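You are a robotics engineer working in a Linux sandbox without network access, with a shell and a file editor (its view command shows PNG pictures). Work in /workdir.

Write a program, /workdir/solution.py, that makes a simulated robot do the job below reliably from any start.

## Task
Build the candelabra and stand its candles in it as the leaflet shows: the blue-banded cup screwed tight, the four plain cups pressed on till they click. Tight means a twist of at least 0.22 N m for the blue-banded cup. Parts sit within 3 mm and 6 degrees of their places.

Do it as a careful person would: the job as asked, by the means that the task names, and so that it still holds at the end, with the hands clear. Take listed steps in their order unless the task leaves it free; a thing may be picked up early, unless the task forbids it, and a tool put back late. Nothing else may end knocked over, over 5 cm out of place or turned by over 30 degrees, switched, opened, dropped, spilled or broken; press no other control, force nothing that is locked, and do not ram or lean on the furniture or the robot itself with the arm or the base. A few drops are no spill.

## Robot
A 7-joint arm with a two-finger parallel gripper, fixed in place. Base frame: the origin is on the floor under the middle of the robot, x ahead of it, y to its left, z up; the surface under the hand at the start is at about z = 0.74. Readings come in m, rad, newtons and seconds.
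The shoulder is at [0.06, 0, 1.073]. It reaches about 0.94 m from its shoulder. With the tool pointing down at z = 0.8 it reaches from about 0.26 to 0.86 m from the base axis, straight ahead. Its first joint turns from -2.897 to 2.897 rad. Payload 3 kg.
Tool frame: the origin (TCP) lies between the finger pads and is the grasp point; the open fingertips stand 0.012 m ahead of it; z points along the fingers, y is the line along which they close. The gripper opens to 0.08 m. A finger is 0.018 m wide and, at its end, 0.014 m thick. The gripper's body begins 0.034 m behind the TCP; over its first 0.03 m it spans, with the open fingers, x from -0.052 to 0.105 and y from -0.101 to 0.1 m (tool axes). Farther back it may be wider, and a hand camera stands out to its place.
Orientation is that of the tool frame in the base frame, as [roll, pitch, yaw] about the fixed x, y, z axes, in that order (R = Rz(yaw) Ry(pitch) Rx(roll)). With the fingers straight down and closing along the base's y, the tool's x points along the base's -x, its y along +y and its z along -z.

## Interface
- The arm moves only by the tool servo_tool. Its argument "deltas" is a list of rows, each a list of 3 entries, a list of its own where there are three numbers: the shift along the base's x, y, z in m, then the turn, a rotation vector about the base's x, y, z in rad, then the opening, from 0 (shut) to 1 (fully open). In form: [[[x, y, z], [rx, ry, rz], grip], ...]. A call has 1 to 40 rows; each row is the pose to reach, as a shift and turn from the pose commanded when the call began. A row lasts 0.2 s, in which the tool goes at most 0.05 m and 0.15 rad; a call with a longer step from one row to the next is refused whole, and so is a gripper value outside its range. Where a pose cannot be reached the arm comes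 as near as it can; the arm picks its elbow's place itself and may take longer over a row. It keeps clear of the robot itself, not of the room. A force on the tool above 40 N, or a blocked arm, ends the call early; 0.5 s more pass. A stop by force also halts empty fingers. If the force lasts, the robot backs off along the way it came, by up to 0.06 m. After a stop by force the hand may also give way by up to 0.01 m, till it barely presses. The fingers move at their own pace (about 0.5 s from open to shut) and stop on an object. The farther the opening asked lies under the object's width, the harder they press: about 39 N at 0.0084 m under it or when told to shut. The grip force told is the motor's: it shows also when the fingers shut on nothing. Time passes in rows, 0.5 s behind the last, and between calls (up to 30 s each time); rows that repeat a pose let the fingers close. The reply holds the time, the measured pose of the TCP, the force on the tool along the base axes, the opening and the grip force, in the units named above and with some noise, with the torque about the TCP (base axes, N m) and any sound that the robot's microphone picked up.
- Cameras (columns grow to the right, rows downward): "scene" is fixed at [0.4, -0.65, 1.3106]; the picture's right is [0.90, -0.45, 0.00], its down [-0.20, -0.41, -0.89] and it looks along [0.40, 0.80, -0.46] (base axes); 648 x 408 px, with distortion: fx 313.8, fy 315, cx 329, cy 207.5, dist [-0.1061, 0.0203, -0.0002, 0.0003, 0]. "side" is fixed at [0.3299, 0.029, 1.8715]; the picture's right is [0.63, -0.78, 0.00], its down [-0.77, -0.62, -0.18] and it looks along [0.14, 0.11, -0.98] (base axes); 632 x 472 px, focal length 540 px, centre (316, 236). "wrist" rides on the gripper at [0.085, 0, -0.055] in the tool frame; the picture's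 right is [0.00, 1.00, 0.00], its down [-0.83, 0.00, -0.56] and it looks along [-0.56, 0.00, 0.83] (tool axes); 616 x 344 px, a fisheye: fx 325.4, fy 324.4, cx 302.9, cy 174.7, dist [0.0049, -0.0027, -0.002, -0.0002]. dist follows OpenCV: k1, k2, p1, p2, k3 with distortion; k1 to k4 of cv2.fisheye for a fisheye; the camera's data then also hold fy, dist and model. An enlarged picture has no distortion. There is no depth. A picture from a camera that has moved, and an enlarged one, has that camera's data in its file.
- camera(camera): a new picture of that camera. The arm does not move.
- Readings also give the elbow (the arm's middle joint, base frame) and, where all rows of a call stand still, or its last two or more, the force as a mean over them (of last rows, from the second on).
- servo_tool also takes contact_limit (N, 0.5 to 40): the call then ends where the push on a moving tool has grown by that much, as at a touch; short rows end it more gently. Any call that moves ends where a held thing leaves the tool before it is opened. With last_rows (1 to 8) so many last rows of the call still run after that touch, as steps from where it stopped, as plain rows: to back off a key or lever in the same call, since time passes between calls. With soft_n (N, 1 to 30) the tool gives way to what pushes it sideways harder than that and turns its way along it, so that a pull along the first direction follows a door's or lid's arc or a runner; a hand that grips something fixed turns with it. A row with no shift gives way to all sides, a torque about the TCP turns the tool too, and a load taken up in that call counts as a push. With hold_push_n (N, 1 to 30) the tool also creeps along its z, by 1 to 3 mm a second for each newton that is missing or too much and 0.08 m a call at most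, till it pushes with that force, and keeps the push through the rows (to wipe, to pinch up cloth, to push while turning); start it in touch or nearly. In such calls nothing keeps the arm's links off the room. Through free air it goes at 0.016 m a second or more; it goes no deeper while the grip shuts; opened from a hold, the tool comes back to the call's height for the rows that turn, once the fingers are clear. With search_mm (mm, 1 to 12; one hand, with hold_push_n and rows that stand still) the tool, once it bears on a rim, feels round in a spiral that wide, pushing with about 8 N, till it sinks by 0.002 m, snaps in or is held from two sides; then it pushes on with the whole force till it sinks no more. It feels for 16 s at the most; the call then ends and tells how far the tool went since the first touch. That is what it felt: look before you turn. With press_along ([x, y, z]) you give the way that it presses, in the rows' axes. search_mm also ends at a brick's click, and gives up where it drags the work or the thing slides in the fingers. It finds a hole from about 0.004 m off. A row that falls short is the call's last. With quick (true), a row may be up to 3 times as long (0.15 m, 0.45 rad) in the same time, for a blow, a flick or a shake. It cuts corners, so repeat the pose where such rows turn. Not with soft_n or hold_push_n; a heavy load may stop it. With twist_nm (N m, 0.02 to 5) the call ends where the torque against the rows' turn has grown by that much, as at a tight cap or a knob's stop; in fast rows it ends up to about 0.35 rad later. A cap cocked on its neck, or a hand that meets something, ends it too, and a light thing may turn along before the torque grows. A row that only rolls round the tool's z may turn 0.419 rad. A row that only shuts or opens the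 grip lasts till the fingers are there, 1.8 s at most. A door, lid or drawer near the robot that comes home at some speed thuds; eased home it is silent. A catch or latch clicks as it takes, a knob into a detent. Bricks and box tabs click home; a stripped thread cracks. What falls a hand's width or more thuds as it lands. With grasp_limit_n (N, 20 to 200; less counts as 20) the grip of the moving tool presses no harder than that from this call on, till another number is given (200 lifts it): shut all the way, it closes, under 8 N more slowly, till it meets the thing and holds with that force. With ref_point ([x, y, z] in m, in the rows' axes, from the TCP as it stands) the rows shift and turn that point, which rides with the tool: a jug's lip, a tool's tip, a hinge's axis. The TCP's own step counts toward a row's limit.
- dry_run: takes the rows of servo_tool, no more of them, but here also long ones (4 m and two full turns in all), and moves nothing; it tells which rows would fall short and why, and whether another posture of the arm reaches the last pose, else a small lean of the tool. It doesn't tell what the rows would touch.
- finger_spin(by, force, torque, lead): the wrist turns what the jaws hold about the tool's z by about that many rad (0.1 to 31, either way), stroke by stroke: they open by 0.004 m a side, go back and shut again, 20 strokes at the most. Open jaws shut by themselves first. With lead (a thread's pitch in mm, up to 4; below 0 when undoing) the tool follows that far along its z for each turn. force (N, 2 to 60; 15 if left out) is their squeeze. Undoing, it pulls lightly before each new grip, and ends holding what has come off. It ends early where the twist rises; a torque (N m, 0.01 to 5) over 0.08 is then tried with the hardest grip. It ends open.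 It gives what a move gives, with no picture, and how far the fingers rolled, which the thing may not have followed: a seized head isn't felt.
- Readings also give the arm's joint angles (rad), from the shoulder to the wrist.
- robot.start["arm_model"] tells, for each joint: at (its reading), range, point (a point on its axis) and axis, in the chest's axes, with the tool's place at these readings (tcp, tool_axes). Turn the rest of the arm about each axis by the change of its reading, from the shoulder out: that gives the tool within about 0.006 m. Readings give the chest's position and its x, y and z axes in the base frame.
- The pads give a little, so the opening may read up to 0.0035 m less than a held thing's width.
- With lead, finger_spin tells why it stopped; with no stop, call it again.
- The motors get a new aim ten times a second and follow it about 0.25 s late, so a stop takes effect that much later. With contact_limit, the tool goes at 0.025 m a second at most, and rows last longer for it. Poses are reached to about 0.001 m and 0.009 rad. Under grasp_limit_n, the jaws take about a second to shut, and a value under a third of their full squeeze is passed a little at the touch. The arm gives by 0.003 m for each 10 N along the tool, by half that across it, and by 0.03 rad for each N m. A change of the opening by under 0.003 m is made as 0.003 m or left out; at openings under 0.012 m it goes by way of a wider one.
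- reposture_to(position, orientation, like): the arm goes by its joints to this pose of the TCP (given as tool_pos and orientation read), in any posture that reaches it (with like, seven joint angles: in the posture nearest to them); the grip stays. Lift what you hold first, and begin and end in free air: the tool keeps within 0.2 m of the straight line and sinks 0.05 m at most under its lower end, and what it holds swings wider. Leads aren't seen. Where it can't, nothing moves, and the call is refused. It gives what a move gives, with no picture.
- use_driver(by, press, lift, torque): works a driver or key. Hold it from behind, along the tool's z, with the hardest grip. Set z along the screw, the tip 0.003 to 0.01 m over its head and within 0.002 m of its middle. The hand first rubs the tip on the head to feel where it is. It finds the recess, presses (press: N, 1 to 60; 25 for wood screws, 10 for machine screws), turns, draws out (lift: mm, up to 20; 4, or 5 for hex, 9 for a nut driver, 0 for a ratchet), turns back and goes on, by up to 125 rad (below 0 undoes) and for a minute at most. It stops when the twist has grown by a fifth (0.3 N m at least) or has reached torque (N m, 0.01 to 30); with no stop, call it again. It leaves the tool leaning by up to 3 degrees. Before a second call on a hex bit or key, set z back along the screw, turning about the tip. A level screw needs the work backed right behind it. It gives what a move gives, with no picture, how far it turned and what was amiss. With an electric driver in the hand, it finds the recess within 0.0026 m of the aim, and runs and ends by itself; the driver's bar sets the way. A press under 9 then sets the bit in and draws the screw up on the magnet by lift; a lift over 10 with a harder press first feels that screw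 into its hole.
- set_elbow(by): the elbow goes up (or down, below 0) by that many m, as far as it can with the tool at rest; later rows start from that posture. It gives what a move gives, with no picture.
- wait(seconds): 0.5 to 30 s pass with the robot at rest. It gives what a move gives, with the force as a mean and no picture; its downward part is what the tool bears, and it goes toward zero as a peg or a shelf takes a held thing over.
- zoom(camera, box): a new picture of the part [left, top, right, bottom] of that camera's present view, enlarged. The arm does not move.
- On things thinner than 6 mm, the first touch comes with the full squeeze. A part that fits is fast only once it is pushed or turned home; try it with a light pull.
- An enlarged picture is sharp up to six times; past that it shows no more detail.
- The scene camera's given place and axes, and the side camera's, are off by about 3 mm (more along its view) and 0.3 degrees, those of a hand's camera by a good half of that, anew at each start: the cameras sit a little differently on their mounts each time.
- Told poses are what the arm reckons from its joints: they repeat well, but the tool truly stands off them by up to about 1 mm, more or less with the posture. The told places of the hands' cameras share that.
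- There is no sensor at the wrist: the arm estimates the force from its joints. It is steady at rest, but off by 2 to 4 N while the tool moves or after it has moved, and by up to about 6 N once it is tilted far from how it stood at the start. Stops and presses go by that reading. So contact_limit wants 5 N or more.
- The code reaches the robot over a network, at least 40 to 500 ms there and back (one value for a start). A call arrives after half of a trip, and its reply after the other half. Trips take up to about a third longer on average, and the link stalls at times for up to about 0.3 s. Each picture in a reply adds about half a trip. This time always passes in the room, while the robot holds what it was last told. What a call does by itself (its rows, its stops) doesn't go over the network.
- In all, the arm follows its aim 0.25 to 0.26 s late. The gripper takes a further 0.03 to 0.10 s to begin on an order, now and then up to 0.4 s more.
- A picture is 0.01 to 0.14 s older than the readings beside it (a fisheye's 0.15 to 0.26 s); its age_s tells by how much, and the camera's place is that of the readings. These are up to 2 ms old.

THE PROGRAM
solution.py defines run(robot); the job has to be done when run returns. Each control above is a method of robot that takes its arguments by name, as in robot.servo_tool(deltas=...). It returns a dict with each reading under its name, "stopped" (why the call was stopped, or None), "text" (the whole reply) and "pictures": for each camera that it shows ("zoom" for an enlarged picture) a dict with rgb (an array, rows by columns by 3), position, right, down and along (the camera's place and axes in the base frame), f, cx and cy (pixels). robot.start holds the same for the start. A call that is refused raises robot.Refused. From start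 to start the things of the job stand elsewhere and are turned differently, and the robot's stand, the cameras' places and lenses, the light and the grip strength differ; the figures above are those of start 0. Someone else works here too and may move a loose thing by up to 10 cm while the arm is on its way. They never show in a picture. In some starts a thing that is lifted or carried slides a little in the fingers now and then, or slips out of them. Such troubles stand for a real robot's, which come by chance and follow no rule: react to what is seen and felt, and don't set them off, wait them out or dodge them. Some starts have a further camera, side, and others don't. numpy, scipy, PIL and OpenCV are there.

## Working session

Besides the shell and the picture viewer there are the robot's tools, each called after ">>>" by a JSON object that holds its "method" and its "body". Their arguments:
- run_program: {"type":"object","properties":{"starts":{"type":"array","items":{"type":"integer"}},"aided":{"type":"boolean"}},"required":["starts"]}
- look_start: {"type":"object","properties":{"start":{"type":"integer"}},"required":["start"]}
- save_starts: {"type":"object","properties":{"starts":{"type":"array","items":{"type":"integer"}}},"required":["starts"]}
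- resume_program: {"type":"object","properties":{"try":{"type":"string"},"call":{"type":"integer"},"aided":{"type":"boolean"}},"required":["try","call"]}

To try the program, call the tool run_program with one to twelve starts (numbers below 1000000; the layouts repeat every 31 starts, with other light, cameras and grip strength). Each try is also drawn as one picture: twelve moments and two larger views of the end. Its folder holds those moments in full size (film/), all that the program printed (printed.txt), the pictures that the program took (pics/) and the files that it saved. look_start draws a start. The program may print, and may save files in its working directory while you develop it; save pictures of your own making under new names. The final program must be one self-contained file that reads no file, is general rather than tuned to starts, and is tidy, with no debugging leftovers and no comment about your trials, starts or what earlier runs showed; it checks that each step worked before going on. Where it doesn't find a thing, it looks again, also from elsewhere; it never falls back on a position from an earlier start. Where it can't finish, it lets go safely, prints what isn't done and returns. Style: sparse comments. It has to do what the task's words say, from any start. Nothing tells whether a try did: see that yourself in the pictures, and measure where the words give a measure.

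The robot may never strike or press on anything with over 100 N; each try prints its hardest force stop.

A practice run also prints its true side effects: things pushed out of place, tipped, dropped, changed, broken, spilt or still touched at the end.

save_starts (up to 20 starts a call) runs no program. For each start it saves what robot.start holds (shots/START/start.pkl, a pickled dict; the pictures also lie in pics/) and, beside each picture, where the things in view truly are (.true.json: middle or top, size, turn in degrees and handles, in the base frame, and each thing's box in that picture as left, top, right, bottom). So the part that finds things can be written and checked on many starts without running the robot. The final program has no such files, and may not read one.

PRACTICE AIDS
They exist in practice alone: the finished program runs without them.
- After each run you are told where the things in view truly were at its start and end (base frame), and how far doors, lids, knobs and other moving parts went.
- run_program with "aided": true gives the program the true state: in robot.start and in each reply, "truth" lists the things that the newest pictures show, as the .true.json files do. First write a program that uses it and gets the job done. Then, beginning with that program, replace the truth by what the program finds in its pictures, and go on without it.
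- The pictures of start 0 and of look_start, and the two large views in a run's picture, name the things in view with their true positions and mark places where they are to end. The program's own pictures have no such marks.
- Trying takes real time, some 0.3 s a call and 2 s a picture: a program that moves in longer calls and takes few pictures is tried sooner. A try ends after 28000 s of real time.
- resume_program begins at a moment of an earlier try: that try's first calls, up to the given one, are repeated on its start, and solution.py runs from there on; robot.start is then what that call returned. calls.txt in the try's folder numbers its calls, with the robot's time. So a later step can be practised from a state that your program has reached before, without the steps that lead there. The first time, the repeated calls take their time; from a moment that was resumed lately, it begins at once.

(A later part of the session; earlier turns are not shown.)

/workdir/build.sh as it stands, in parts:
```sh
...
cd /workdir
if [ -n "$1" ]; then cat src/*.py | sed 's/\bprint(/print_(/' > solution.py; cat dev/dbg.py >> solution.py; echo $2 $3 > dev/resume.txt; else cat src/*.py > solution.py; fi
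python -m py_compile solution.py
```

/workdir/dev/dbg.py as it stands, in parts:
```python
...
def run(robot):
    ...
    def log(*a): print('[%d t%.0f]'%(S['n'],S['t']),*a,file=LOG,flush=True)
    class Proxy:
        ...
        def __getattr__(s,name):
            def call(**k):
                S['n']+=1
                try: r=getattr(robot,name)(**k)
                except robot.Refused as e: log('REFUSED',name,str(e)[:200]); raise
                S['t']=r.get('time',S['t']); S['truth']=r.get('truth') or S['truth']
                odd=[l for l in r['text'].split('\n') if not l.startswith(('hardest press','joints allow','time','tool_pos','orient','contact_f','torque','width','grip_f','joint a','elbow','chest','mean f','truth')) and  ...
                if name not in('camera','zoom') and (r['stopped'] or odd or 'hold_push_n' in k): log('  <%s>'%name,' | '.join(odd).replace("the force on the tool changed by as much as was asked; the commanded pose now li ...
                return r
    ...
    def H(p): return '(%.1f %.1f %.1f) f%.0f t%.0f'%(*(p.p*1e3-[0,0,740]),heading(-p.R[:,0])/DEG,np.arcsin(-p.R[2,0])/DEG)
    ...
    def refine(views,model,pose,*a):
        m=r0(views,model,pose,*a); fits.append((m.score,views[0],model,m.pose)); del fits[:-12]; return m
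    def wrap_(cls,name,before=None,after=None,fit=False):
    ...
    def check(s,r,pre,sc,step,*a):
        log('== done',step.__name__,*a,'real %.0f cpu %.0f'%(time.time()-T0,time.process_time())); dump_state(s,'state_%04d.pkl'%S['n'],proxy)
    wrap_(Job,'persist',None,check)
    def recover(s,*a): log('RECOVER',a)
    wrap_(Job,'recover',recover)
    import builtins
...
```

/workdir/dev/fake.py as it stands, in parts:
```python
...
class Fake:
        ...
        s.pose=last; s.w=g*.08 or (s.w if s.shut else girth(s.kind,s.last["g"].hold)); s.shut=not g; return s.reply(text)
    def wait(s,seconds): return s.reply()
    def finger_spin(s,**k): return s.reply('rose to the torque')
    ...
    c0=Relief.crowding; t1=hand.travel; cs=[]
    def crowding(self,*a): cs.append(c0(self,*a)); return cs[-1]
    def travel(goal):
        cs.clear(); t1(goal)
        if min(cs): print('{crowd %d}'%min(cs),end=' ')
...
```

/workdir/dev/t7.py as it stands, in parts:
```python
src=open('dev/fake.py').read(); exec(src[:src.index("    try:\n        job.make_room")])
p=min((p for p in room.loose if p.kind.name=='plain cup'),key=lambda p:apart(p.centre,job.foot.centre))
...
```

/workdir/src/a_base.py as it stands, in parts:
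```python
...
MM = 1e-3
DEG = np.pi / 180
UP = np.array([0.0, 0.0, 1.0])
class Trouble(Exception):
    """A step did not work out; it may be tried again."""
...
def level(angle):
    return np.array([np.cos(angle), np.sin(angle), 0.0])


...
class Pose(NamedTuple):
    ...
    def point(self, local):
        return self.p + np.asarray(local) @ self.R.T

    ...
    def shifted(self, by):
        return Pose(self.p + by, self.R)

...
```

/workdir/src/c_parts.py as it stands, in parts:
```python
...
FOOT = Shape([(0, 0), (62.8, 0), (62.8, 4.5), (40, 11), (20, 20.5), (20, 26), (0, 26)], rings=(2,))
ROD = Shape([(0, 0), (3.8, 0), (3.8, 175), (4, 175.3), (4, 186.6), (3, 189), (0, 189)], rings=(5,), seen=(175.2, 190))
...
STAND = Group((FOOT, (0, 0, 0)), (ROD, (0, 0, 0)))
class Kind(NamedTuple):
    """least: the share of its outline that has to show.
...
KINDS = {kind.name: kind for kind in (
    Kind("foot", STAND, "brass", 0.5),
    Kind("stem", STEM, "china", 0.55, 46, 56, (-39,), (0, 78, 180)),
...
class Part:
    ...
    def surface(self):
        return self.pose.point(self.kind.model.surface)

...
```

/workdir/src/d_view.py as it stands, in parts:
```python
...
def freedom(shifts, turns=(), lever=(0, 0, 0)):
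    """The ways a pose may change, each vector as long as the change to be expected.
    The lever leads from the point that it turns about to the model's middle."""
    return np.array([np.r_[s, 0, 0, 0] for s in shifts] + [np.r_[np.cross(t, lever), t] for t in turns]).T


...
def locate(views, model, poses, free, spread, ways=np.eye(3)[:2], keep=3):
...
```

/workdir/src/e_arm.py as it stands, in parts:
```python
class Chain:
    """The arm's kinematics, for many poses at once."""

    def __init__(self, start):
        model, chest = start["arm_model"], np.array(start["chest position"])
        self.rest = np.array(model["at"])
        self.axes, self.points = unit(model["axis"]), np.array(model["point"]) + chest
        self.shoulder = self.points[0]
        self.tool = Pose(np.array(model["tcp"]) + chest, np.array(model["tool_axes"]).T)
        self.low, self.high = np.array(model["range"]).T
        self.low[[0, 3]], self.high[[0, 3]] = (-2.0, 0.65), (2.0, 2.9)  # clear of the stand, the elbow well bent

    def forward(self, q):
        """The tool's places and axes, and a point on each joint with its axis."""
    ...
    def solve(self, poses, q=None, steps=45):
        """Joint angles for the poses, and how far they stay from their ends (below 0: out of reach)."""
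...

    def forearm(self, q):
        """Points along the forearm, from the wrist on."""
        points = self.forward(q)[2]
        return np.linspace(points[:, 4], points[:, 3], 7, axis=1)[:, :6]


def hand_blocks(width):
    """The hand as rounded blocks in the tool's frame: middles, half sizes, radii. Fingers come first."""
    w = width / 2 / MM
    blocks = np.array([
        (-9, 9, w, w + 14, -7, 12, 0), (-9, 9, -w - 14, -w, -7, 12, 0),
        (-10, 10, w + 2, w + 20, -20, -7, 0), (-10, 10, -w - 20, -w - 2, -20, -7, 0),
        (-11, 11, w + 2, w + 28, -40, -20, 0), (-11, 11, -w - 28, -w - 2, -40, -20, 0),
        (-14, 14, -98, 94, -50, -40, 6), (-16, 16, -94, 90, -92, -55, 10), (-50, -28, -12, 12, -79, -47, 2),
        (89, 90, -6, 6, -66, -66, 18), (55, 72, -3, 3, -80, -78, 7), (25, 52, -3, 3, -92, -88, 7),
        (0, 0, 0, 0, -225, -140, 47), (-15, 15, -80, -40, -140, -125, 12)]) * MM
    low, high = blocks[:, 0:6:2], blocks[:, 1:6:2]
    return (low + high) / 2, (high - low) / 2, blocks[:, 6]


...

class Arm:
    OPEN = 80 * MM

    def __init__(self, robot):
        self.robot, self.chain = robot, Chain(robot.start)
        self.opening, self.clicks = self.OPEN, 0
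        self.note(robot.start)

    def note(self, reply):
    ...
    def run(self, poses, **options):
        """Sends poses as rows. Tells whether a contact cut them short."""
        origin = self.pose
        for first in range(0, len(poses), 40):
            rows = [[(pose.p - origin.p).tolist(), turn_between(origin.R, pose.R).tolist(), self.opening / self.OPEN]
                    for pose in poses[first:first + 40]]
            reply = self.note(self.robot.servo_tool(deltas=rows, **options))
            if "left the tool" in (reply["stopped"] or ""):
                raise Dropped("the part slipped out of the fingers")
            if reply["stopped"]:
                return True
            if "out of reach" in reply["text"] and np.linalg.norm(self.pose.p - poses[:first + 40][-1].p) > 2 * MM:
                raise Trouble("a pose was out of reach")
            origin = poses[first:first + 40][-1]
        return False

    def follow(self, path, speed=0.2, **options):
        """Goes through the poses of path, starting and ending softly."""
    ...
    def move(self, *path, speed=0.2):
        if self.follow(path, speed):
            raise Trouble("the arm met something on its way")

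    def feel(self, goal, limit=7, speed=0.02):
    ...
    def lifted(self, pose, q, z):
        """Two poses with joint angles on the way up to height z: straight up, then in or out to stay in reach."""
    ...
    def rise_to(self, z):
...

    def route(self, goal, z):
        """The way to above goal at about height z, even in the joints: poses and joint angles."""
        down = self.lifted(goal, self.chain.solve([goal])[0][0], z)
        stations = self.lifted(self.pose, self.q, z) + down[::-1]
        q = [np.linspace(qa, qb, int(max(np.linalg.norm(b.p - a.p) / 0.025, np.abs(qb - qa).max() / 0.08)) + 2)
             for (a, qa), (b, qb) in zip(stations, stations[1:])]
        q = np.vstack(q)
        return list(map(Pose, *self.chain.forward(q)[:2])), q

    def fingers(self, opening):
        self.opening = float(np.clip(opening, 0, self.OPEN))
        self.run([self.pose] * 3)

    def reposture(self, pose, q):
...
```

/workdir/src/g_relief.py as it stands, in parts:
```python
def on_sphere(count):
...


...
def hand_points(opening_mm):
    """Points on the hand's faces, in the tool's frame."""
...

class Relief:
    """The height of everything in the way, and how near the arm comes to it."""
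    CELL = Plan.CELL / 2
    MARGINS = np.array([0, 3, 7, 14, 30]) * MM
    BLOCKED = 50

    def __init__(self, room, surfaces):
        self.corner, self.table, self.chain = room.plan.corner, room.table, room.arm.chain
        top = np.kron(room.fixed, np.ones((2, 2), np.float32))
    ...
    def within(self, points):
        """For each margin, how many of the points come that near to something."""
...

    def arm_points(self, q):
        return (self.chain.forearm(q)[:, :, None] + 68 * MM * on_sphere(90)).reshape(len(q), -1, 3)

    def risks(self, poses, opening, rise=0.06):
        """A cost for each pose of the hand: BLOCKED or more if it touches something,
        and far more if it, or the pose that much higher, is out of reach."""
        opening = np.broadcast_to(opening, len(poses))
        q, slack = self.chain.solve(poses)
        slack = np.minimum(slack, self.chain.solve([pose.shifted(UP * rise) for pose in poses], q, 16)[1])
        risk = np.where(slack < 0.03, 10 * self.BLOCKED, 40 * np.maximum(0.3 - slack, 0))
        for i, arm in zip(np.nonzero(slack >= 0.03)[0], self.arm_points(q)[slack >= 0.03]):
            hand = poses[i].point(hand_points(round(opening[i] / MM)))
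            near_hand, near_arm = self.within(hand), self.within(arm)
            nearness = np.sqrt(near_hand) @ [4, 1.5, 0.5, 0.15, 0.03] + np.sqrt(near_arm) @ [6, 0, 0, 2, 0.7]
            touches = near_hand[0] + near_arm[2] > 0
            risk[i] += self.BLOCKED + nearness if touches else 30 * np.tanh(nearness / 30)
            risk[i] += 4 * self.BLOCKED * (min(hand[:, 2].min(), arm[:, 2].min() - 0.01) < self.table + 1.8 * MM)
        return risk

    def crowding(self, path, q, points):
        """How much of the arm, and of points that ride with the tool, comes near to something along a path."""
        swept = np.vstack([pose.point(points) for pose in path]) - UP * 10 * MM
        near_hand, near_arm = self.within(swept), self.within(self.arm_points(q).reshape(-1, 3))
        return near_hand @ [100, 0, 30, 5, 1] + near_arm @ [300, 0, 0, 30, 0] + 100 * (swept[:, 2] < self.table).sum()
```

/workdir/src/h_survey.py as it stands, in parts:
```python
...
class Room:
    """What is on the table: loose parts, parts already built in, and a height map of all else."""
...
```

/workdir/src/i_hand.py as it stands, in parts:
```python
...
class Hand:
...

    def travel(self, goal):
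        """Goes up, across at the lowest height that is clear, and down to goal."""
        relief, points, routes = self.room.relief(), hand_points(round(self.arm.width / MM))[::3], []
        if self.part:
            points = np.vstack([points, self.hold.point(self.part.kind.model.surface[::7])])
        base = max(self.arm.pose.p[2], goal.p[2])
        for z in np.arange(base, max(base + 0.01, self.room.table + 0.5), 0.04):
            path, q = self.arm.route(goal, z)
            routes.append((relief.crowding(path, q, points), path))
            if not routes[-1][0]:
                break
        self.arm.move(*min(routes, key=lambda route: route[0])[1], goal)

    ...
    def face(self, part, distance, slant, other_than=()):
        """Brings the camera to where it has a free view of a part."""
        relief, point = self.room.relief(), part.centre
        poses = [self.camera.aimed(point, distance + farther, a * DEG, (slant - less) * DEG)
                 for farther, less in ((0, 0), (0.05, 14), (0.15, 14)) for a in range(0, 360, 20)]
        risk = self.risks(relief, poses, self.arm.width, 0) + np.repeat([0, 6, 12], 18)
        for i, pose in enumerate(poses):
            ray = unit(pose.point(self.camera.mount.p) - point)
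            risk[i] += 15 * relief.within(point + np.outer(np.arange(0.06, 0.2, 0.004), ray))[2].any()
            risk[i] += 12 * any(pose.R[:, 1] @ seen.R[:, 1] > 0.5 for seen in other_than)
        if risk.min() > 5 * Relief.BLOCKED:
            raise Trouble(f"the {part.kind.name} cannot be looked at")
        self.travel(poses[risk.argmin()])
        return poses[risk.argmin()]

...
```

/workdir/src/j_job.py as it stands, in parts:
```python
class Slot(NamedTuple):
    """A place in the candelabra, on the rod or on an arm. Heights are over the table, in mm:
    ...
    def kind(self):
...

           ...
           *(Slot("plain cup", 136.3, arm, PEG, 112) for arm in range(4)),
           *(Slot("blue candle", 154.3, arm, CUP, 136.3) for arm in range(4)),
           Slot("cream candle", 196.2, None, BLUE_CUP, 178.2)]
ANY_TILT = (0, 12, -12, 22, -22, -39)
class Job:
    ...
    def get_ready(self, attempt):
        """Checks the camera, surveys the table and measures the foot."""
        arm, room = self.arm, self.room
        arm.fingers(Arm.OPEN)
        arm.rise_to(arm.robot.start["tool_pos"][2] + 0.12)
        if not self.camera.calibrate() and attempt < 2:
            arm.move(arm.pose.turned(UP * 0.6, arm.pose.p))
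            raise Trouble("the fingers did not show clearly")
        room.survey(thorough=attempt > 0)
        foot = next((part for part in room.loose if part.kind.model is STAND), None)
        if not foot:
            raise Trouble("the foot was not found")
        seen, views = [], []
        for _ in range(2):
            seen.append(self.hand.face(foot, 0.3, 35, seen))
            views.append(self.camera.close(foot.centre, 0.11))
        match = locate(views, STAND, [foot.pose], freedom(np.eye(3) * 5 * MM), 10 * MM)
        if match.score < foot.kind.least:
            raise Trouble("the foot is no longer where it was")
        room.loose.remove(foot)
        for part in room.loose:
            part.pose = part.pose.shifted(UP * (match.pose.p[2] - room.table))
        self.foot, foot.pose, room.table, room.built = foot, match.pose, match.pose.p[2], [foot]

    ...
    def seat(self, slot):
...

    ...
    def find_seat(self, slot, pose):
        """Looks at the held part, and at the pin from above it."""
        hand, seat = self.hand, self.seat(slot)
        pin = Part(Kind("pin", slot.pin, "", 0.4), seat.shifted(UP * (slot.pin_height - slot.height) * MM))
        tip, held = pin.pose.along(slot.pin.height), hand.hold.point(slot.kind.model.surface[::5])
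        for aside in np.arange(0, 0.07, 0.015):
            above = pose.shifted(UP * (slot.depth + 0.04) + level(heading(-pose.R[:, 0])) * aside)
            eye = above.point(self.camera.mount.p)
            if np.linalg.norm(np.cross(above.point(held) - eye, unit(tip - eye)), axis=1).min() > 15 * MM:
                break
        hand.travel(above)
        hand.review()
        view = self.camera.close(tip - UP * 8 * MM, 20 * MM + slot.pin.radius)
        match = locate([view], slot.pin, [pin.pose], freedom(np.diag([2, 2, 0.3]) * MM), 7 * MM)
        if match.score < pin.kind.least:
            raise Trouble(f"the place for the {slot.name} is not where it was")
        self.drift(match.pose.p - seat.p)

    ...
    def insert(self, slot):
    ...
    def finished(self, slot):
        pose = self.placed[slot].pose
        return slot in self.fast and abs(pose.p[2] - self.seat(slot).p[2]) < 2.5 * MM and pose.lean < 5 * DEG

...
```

```bash
cd /workdir && cat > dev/ed.py <<'EOF'
class F:
    def __init__(s,p): s.p='/workdir/'+p; s.s=open(s.p).read()
    def rep(s,a,b):
        assert s.s.count(a)==1,(s.p,s.s.count(a),a); s.s=s.s.replace(a,b); open(s.p,'w').write(s.s); return s
    def cut(s,a,b,new):
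        i=s.s.index(a); j=s.s.index(b,i); s.s=s.s[:i]+new+s.s[j:]; open(s.p,'w').write(s.s); return s
EOF
python - <<'EOF'
import sys; sys.path.insert(0,'dev')
from ed import F
f=F('src/e_arm.py')
f.rep('''    """The arm's kinematics, for many poses at once."""
''','''    """The arm's kinematics, for many poses at once.
    BALLS enclose the forearm: their places from the wrist along the sixth and fifth axes, and their radii."""
    BALLS = np.array([(-15, 0, 64), (35, 0, 58), (85, 0, 64), (75, -50, 55), (65, -100, 55), (50, -150, 58),
                      (25, -200, 64), (0, -250, 66), (0, -300, 66), (0, -384, 100)]) * MM
''')
f.cut('    def forearm(self, q):','def hand_blocks','''    def balls(self, q):
        _, _, points, axes = self.forward(q)
        return points[:, 5, None] + self.BALLS[:, :2] @ axes[:, [5, 4]]


''')
f.rep('''class Arm:''','''class OutOfReach(Trouble):
    """The arm fell short of a pose."""


class Arm:''')
f.rep('raise Trouble("a pose was out of reach")','raise OutOfReach("a pose was out of reach")')
f.rep('''        if self.follow(path, speed):
            raise Trouble("the arm met something on its way")
''','''        """Follows a path. If something is in the way, it goes back."""
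        trail = [self.pose, *path]
        if self.follow(path, speed):
            passed = np.argmin([np.linalg.norm(pose.p - self.pose.p) for pose in trail])
            self.follow(trail[:max(passed, 1)][::-1], 0.08)
            raise Trouble("the arm met something on its way")
''')
f.cut('    def route(self, goal, z):','    def fingers','''    def route(self, goal, z):
        """The way from above the tool to above goal at about height z, even in the joints: poses and angles."""
        down = self.lifted(goal, self.chain.solve([goal])[0][0], z)
        stations = self.lifted(self.pose, self.q, z) + down[::-1]
        q = [np.linspace(qa, qb, int(max(np.linalg.norm(b.p - a.p) / 0.025, np.abs(qb - qa).max() / 0.08)) + 2)
             for (a, qa), (b, qb) in zip(stations, stations[1:])]
        q = np.vstack(q)
        return list(map(Pose, *self.chain.forward(q)[:2])), q

''')
f=F('src/g_relief.py')
f.rep('''class Relief:''','''UNDERSIDE = on_sphere(360)[:200]
WRIST_SWEEP = np.array([level(a) * r + UP * z for r, z in [(r, -0.155) for r in np.arange(0.06, 0.2, 0.016)]
                        + [(0.19, z) for z in np.arange(-0.265, -0.16, 0.018)]
                        for a in np.arange(0, 2 * np.pi, 0.016 / r)])


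class Relief:''')
f.cut('    def arm_points(self, q):','    def risks','''    def arm_within(self, q):
        """The same for the forearm in each posture, the table included."""
        points = self.chain.balls(q)[:, :, None] + Chain.BALLS[:, 2, None, None] * UNDERSIDE
        points = points.reshape(len(q), -1, 3)
        return self.within(points) + (points[..., 2] < self.table + self.MARGINS[:, None, None]).sum(-1)

''')
f.cut('        for i, arm in zip(np.nonzero','\n    def crowding','''        for i, near_arm in zip(np.nonzero(slack >= 0.03)[0], self.arm_within(q).T[slack >= 0.03]):
            hand = poses[i].point(hand_points(round(opening[i] / MM)))
            near_hand = self.within(hand)
            nearness = np.sqrt(near_hand) @ [4, 1.5, 0.5, 0.15, 0.03] + np.sqrt(near_arm) @ [6, 0, 0, 2, 0.7]
            touches = near_hand[0] + near_arm[2] > 0
            risk[i] += self.BLOCKED + nearness if touches else 30 * np.tanh(nearness / 30)
            risk[i] += 4 * self.BLOCKED * (hand[:, 2].min() < self.table + 1.8 * MM)
        return risk
''')
f.rep('''        swept = np.vstack([pose.point(points) for pose in path]) - UP * 10 * MM
        near_hand, near_arm = self.within(swept), self.within(self.arm_points(q).reshape(-1, 3))
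''','''        swept = np.vstack([pose.point(points) for pose in path]) - UP * 10 * MM
        near_hand, near_arm = self.within(swept), self.arm_within(q).sum(1)
''')
f=F('src/i_hand.py')
f.cut('    def travel(self, goal):','    def risks','''    def lowest_route(self, relief, goal):
        points, routes = [hand_points(round(self.arm.width / MM))[::3], WRIST_SWEEP], []
        if self.part:
            points.append(self.hold.point(self.part.kind.model.surface[::7]))
        base = max(self.arm.pose.p[2], goal.p[2])
        for z in np.arange(base, max(base + 0.01, self.room.table + 0.5), 0.04):
            path, q = self.arm.route(goal, z)
            routes.append((relief.crowding(path, q, np.vstack(points)), path))
            if not routes[-1][0]:
                break
        return min(routes, key=lambda route: route[0])[1]

    def can_sink(self, relief, goal):
        """Whether the arm, in the posture that it has come to, gets down to goal as freely as was planned."""
        arm = self.arm
        way = [Pose(p, goal.R) for p in np.linspace(goal.p, arm.pose.p, 6)]
        (q, slack), planned = arm.chain.solve(way, arm.q, 7), arm.chain.solve(way)[0]
        if slack.min() < 0.02 or abs(q[0, 2] - planned[0, 2]) > (1.3 if self.part else 0.7):
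            return False
        return (relief.arm_within(q).sum(1) <= 1.5 * relief.arm_within(planned).sum(1))[:4].all()

    def travel(self, goal, sink=HOVER):
        """Goes up, across and down to goal, in a posture from which the hand can sink that much farther."""
        arm, relief, safe = self.arm, self.room.relief(), self.room.table + Room.SAFE
        try:
            arm.move(*self.lowest_route(relief, goal))
            twisted = not self.can_sink(relief, goal.shifted(-UP * sink))
        except OutOfReach:
            twisted = True
        if twisted:
            (top, _), highest = arm.lifted(goal, arm.chain.solve([goal])[0][0], safe)
            arm.rise_to(safe)
            if not arm.reposture(*highest):
                raise Trouble("the arm found no way there")
            arm.move(top, goal)
        elif np.linalg.norm(arm.pose.p - goal.p) > 2 * MM:
            arm.move(goal)

''')
f.rep("self.travel(poses[risk.argmin()])","self.travel(poses[risk.argmin()], 0)")
f=F('src/j_job.py')
f.rep("hand.travel(above)","hand.travel(above, above.p[2] - max(pose.p[2], self.room.table + slot.lowest * MM))")
f.rep('Slot("blue candle", 154.3,','Slot("blue candle", 153,').rep('Slot("cream candle", 196.2,','Slot("cream candle", 195,')
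f.rep('''        return slot in self.fast and abs(pose.p[2] - self.seat(slot).p[2]) < 2.5 * MM and pose.lean < 5 * DEG''',
'''        return slot in self.fast and pose.p[2] < self.seat(slot).p[2] + 2.5 * MM and pose.lean < 5 * DEG''')
f.rep('''        match = locate(views, STAND, [foot.pose], freedom(np.eye(3) * 5 * MM), 10 * MM)
        if match.score < foot.kind.least:
            raise Trouble("the foot is no longer where it was")
''','''        free = freedom(np.eye(3) * 5 * MM)
        rim = locate(views, FOOT, [foot.pose], free, 10 * MM)
        starts = [rim.pose.shifted(UP * z * MM) for z in (0, -2, 2, -4, 4)]
        match = max((refine(views, ROD, start, free) for start in starts), key=lambda m: m.score)
        if min(rim.score, match.score) < foot.kind.least:
            raise Trouble("the foot is no longer where it was")
''')
F('src/c_parts.py').rep('Kind("foot", STAND, "brass", 0.5)','Kind("foot", STAND, "brass", 0.42)')
f=F('dev/dbg.py')
f.rep("np.array(r['joint angles']) if name=='finger_spin' else ''","np.array(r['joint angles']) if name=='finger_spin' or 'reach' in r['text'] or 'leant' in r['text'] else ''")
f.rep("    def recover(s,*a): log('RECOVER',a)\n","""    def recover(s,*a): log('RECOVER',a,'w%.1f'%(s.arm.width*1e3),H(s.arm.pose))
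    def sunk(s,r,pre,sc,relief,goal):
        S['pred']=s.arm.q
        if not r:
            q,sl=s.arm.chain.solve([goal],s.arm.q,7); pl=s.arm.chain.solve([goal])[0]; log('TWISTED',bool(s.part),s.arm.q,q[0],pl[0],'%.2f'%sl[0],relief.arm_within(q)[:,0],relief.arm_within(pl)[:,0])
    wrap_(Hand,'can_sink',None,sunk)
    def travelled(s,r,pre,sc,goal,*a):
        ch=s.arm.chain; b=lambda q:ch.balls(q)[0,2]; q=s.arm.q[None]
        d=np.linalg.norm(b(q)-b(ch.solve([goal],S.get('pred',q[0]),7)[0]))*1e3; e=np.linalg.norm(b(q)-b(ch.solve([goal])[0]))*1e3
        if min(d,e)>15: log('hub off predicted %.0f planned %.0f'%(d,e),s.arm.q)
    wrap_(Hand,'travel',None,travelled)
""")
f.rep("log('== done',step.__name__,*a,","log('== done',step.__name__,*a,'table %.1f'%(s.room.table*1e3) if not a else '',")
f=F('dev/fake.py')
f.rep("    def travel(goal):\n        cs.clear(); t1(goal)","    def travel(goal,*a):\n        cs.clear(); t1(goal,*a)")
f.rep("    def wait(s,seconds)","""    def reposture_to(s,position,orientation,like):
        print('{repost}',end=' '); s.pose=Pose(np.array(position),Rotation.from_euler('xyz',orientation).as_matrix()); s.q=np.array(like)
    def wait(s,seconds)""")
EOF
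(python dev/fake.py 0 1 > /tmp/f0.txt 2>&1 &  python dev/fake.py 2 3 > /tmp/f1.txt 2>&1; wait); cat /tmp/f0.txt /tmp/f1.txt | grep -v "^pan\|candle.*c[0-9] -> (" | cut -c1-150
```

```text
== start 0
plain c lean 87 (466,340,17) f-61 t0 c15 -> (520,591,17) f89 t0 [5s]
stem    lean  0 (677,-176,48) f89 t-39 c1 -> (505,229,101) f87 t-39 [8s]
collar  lean  0 (274,164,17) f89 t-38 c13 -> (505,229,113) f87 t-39 [11s]
branch  lean  0 (581,12,42) f86 t0 c0 -> (505,228,158) f117 t0 [14s]
ball    lean  0 (427,93,20) f74 t0 c9 -> (505,227,160) f72 t0 [18s]
blue-ba lean  0 (243,596,28) f119 t0 c0 -> (505,228,204) f117 t0 [27s]
{repost} plain c lean 87 (412,533,17) f-24 t29 c5 -> (661,-50,25) f-60 t-57 [54s]
plain c lean  0 (660,-48,27) f-59 t0 c1 -> (532,311,161) f-64 t0 [57s]
plain c lean 87 (388,589,17) f-138 t29 c3 -> (658,-50,25) f-120 t-57 [62s]
plain c lean  0 (660,-48,27) f-105 t0 c1 -> (421,255,161) f-64 t0 [65s]
plain c lean 87 (513,591,17) f0 t29 c1 -> (473,623,25) f-160 t-57 [70s]
plain c lean  0 (476,623,27) f-165 t0 c1 -> (478,144,161) f-152 t0 [73s]
plain c lean 87 (129,342,17) f75 t-21 c9 -> (479,621,17) f140 t-21 [76s]
plain c lean 87 (481,619,17) f140 t30 c1 -> (473,624,25) f160 t-57 [80s]
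plain c lean  0 (476,623,27) f165 t0 c1 -> (589,200,161) f166 t0 [83s]
blue ca lean  0 (827,13,86) f135 t0 c0 -> (532,311,231) f138 t0 [88s]
blue ca lean  0 (720,131,85) f135 t0 c0 -> (421,255,231) f140 t0 [93s]
blue ca lean  0 (791,53,86) f135 t0 c0 -> (478,144,231) f139 t0 [97s]
blue ca lean  0 (862,-24,85) f134 t-12 c4 -> (588,201,231) f140 t-12 [100s]
cream c lean  0 (756,92,86) f135 t0 c2 -> (505,228,273) f132 t0 [103s]
sim 632 calls 364
== start 1
plain c lean 87 (543,487,17) f51 t0 c11 -> (428,652,17) f30 t0 [4s]
plain c lean 87 (545,366,17) f3 t-11 c6 -> (311,704,17) f0 t-12 [7s]
ball    lean  0 (421,177,20) f0 t-11 c6 -> (444,552,19) f21 t-11 [16s]
stem    lean  0 (797,-30,48) f89 t-39 c0 -> (455,300,101) f97 t-39 [19s]
collar  lean  0 (356,208,17) f-59 t-39 c9 -> (457,296,113) f-53 t-38 [22s]
branch  lean  0 (645,54,42) f-43 t0 c0 -> (456,298,158) f-53 t0 [25s]
ball    lean  0 (444,552,20) f-30 t0 c0 -> (456,298,160) f-28 t0 [29s]
blue-ba lean  0 (232,573,37) f29 t0 c0 -> (456,298,204) f36 t0 [39s]
plain c lean 87 (431,646,17) f120 t29 c8 -> (690,33,25) f140 t-57 [71s]
plain c lean  0 (692,32,27) f135 t0 c1 -> (543,285,161) f145 t0 [75s]
plain c lean 87 (311,704,17) f180 t0 c0 -> (687,30,17) f-160 t0 [84s]
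plain c lean 87 (685,29,17) f20 t29 c1 -> (693,30,25) f-59 t-57 [88s]
plain c lean  0 (692,32,27) f-59 t0 c1 -> (468,385,161) f-52 t0 [92s]
plain c lean 86 (308,603,23) f126 t0 c10 -> (688,35,23) f140 t0 [100s]
plain c lean 87 (687,36,17) f-40 t29 c1 -> (693,30,25) f-60 t-57 [104s]
plain c lean  0 (692,32,27) f-59 t0 c1 -> (369,310,161) f-43 t0 [107s]
plain c lean 87 (167,597,23) f-113 t0 c15 -> (691,27,23) f-100 t0 [111s]
plain c lean 87 (690,25,17) f80 t29 c1 -> (690,33,25) f140 t-57 [115s]
plain c lean  0 (692,32,27) f135 t0 c1 -> (443,211,161) f125 t0 [118s]
blue ca lean  0 (806,191,86) f135 t0 c0 -> (543,285,231) f135 t0 [123s]
blue ca lean  0 (765,225,86) f135 t0 c0 -> (468,385,231) f133 t0 [128s]
blue ca lean  0 (724,259,86) f134 t0 c3 -> (369,310,231) f135 t0 [133s]
blue ca lean  0 (642,327,86) f180 t12 c6 -> (444,211,231) f178 t11 [136s]
cream c lean  0 (684,293,86) f180 t12 c4 -> (456,298,273) f-173 t11 [140s]
sim 705 calls 408
== start 2
plain c lean 87 (405,453,17) f83 t0 c1 -> (792,131,17) f99 t0 [4s]
stem    lean  0 (716,-8,48) f105 t-39 c1 -> (538,436,101) f102 t-38 [7s]
collar  lean  0 (384,382,17) f134 t-39 c7 -> (537,436,113) f132 t-39 [11s]
branch  lean  0 (612,157,42) f134 t0 c0 -> (538,434,158) f132 t0 [14s]
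ball    lean  0 (429,282,20) f165 t0 c0 -> (538,434,160) f162 t0 [18s]
blue-ba lean 67 (332,593,31) f129 t0 c22 -> (626,151,21) f120 t-1 [27s]
blue-ba lean 65 (627,150,21) f120 t29 c0 -> (623,157,26) f120 t-35 [30s]
blue-ba lean  0 (623,156,28) f119 t0 c0 -> (538,434,204) f117 t0 [32s]
plain c lean 87 (793,129,17) f99 t29 c1 -> (657,124,25) f160 t-57 [55s]
plain c lean  0 (659,124,27) f165 t0 c1 -> (542,522,161) f124 t0 [59s]
plain c lean 87 (294,390,17) f121 t30 c2 -> (657,124,25) f160 t-57 [64s]
plain c lean  0 (659,124,27) f165 t0 c1 -> (450,439,161) f133 t0 [67s]
plain c lean 87 (181,723,23) f84 t0 c10 -> (659,119,23) f80 t0 [75s]
plain c lean 87 (658,117,17) f80 t29 c1 -> (657,125,25) f139 t-57 [79s]
plain c lean  0 (659,124,27) f135 t0 c1 -> (534,347,161) f135 t0 [82s]
plain c lean 87 (208,409,23) f86 t0 c10 -> (659,119,23) f80 t0 [90s]
plain c lean 87 (658,117,17) f80 t30 c1 -> (657,125,25) f140 t-57 [93s]
plain c lean  0 (659,124,27) f134 t0 c1 -> (626,430,161) f139 t0 [96s]
blue ca lean  0 (760,286,85) f134 t0 c0 -> (542,522,231) f137 t0 [101s]
blue ca lean  0 (673,346,85) f149 t0 c0 -> (450,439,231) f153 t0 [105s]
blue ca lean  0 (803,256,85) f150 t0 c1 -> (534,347,231) f156 t0 [109s]
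blue ca lean  0 (846,226,85) f165 t-12 c4 -> (626,430,231) f172 t-11 [113s]
cream c lean  0 (717,315,86) f165 t11 c4 -> (539,434,273) f162 t12 [116s]
sim 646 calls 393
== start 3
plain c lean 87 (326,474,17) f-31 t0 c9 -> (587,16,17) f-29 t0 [3s]
plain c lean 87 (442,593,17) f11 t0 c9 -> (675,100,17) f10 t0 [7s]
ball    lean  0 (331,308,20) f14 t0 c3 -> (395,668,19) f10 t0 [12s]
stem    lean  0 (827,265,48) f-135 t-38 c2 -> (448,396,101) f-164 t-38 [15s]
collar  lean  0 (-2,514,17) f0 t-39 c11 -> (451,397,113) f0 t-38 [19s]
branch  lean  0 (511,166,42) f8 t0 c0 -> (449,397,158) f45 t0 [22s]
ball    lean  0 (396,668,20) f45 t0 c0 -> (449,397,160) f44 t0 [26s]
blue-ba lean  0 (224,792,29) f45 t12 c4 -> (523,151,27) f41 t12 [36s]
blue-ba lean  0 (524,152,28) f44 t0 c0 -> (449,397,204) f46 t0 [39s]
plain c lean 87 (584,10,17) f59 t29 c1 -> (534,147,25) f-20 t-57 [63s]
plain c lean  0 (531,148,27) f-14 t0 c1 -> (449,485,161) f-51 t0 [67s]
plain c lean 87 (677,93,17) f99 t30 c1 -> (585,100,25) f160 t-57 [71s]
plain c lean  0 (588,100,27) f165 t0 c1 -> (361,396,161) f138 t0 [75s]
plain c lean 87 (33,517,17) f-113 t30 c2 -> (586,97,25) f-120 t-57 [80s]
plain c lean  0 (588,100,27) f-150 t0 c1 -> (450,309,161) f-139 t0 [83s]
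plain c lean 86 (160,692,27) f-164 t29 c14 -> (582,101,25) f160 t-56 [89s]
plain c lean  0 (588,100,27) f165 t0 c1 -> (537,397,161) f171 t0 [92s]
blue ca lean  0 (689,243,86) f150 t0 c0 -> (449,485,231) f156 t0 [97s]
blue ca lean  0 (726,205,86) f150 t0 c0 -> (361,396,231) f142 t0 [102s]
blue ca lean  0 (764,168,85) f135 t0 c0 -> (450,309,231) f128 t0 [107s]
blue ca lean  0 (614,318,85) f134 t12 c4 -> (538,397,231) f129 t11 [110s]
cream c lean  0 (651,280,86) f120 t0 c2 -> (449,397,273) f120 t0 [114s]
sim 660 calls 384
```

```bash
cd /workdir && ls && wc -l src/*.py && cat build.sh
```

```text
__pycache__
build.sh
dev
pics
runs
shots
solution.py
src
start0
   85 src/a_base.py
   76 src/b_shapes.py
   91 src/c_parts.py
  167 src/d_view.py
  248 src/e_arm.py
  142 src/f_room.py
   78 src/g_relief.py
  201 src/h_survey.py
  266 src/i_hand.py
  333 src/j_job.py
 1687 total
#!/bin/sh
# ./build.sh = final; ./build.sh d [state [script]] = with debug hooks
cd /workdir
if [ -n "$1" ]; then cat src/*.py | sed 's/\bprint(/print_(/' > solution.py; cat dev/dbg.py >> solution.py; echo $2 $3 > dev/resume.txt; else cat src/*.py > solution.py; fi
python -m py_compile solution.py
```

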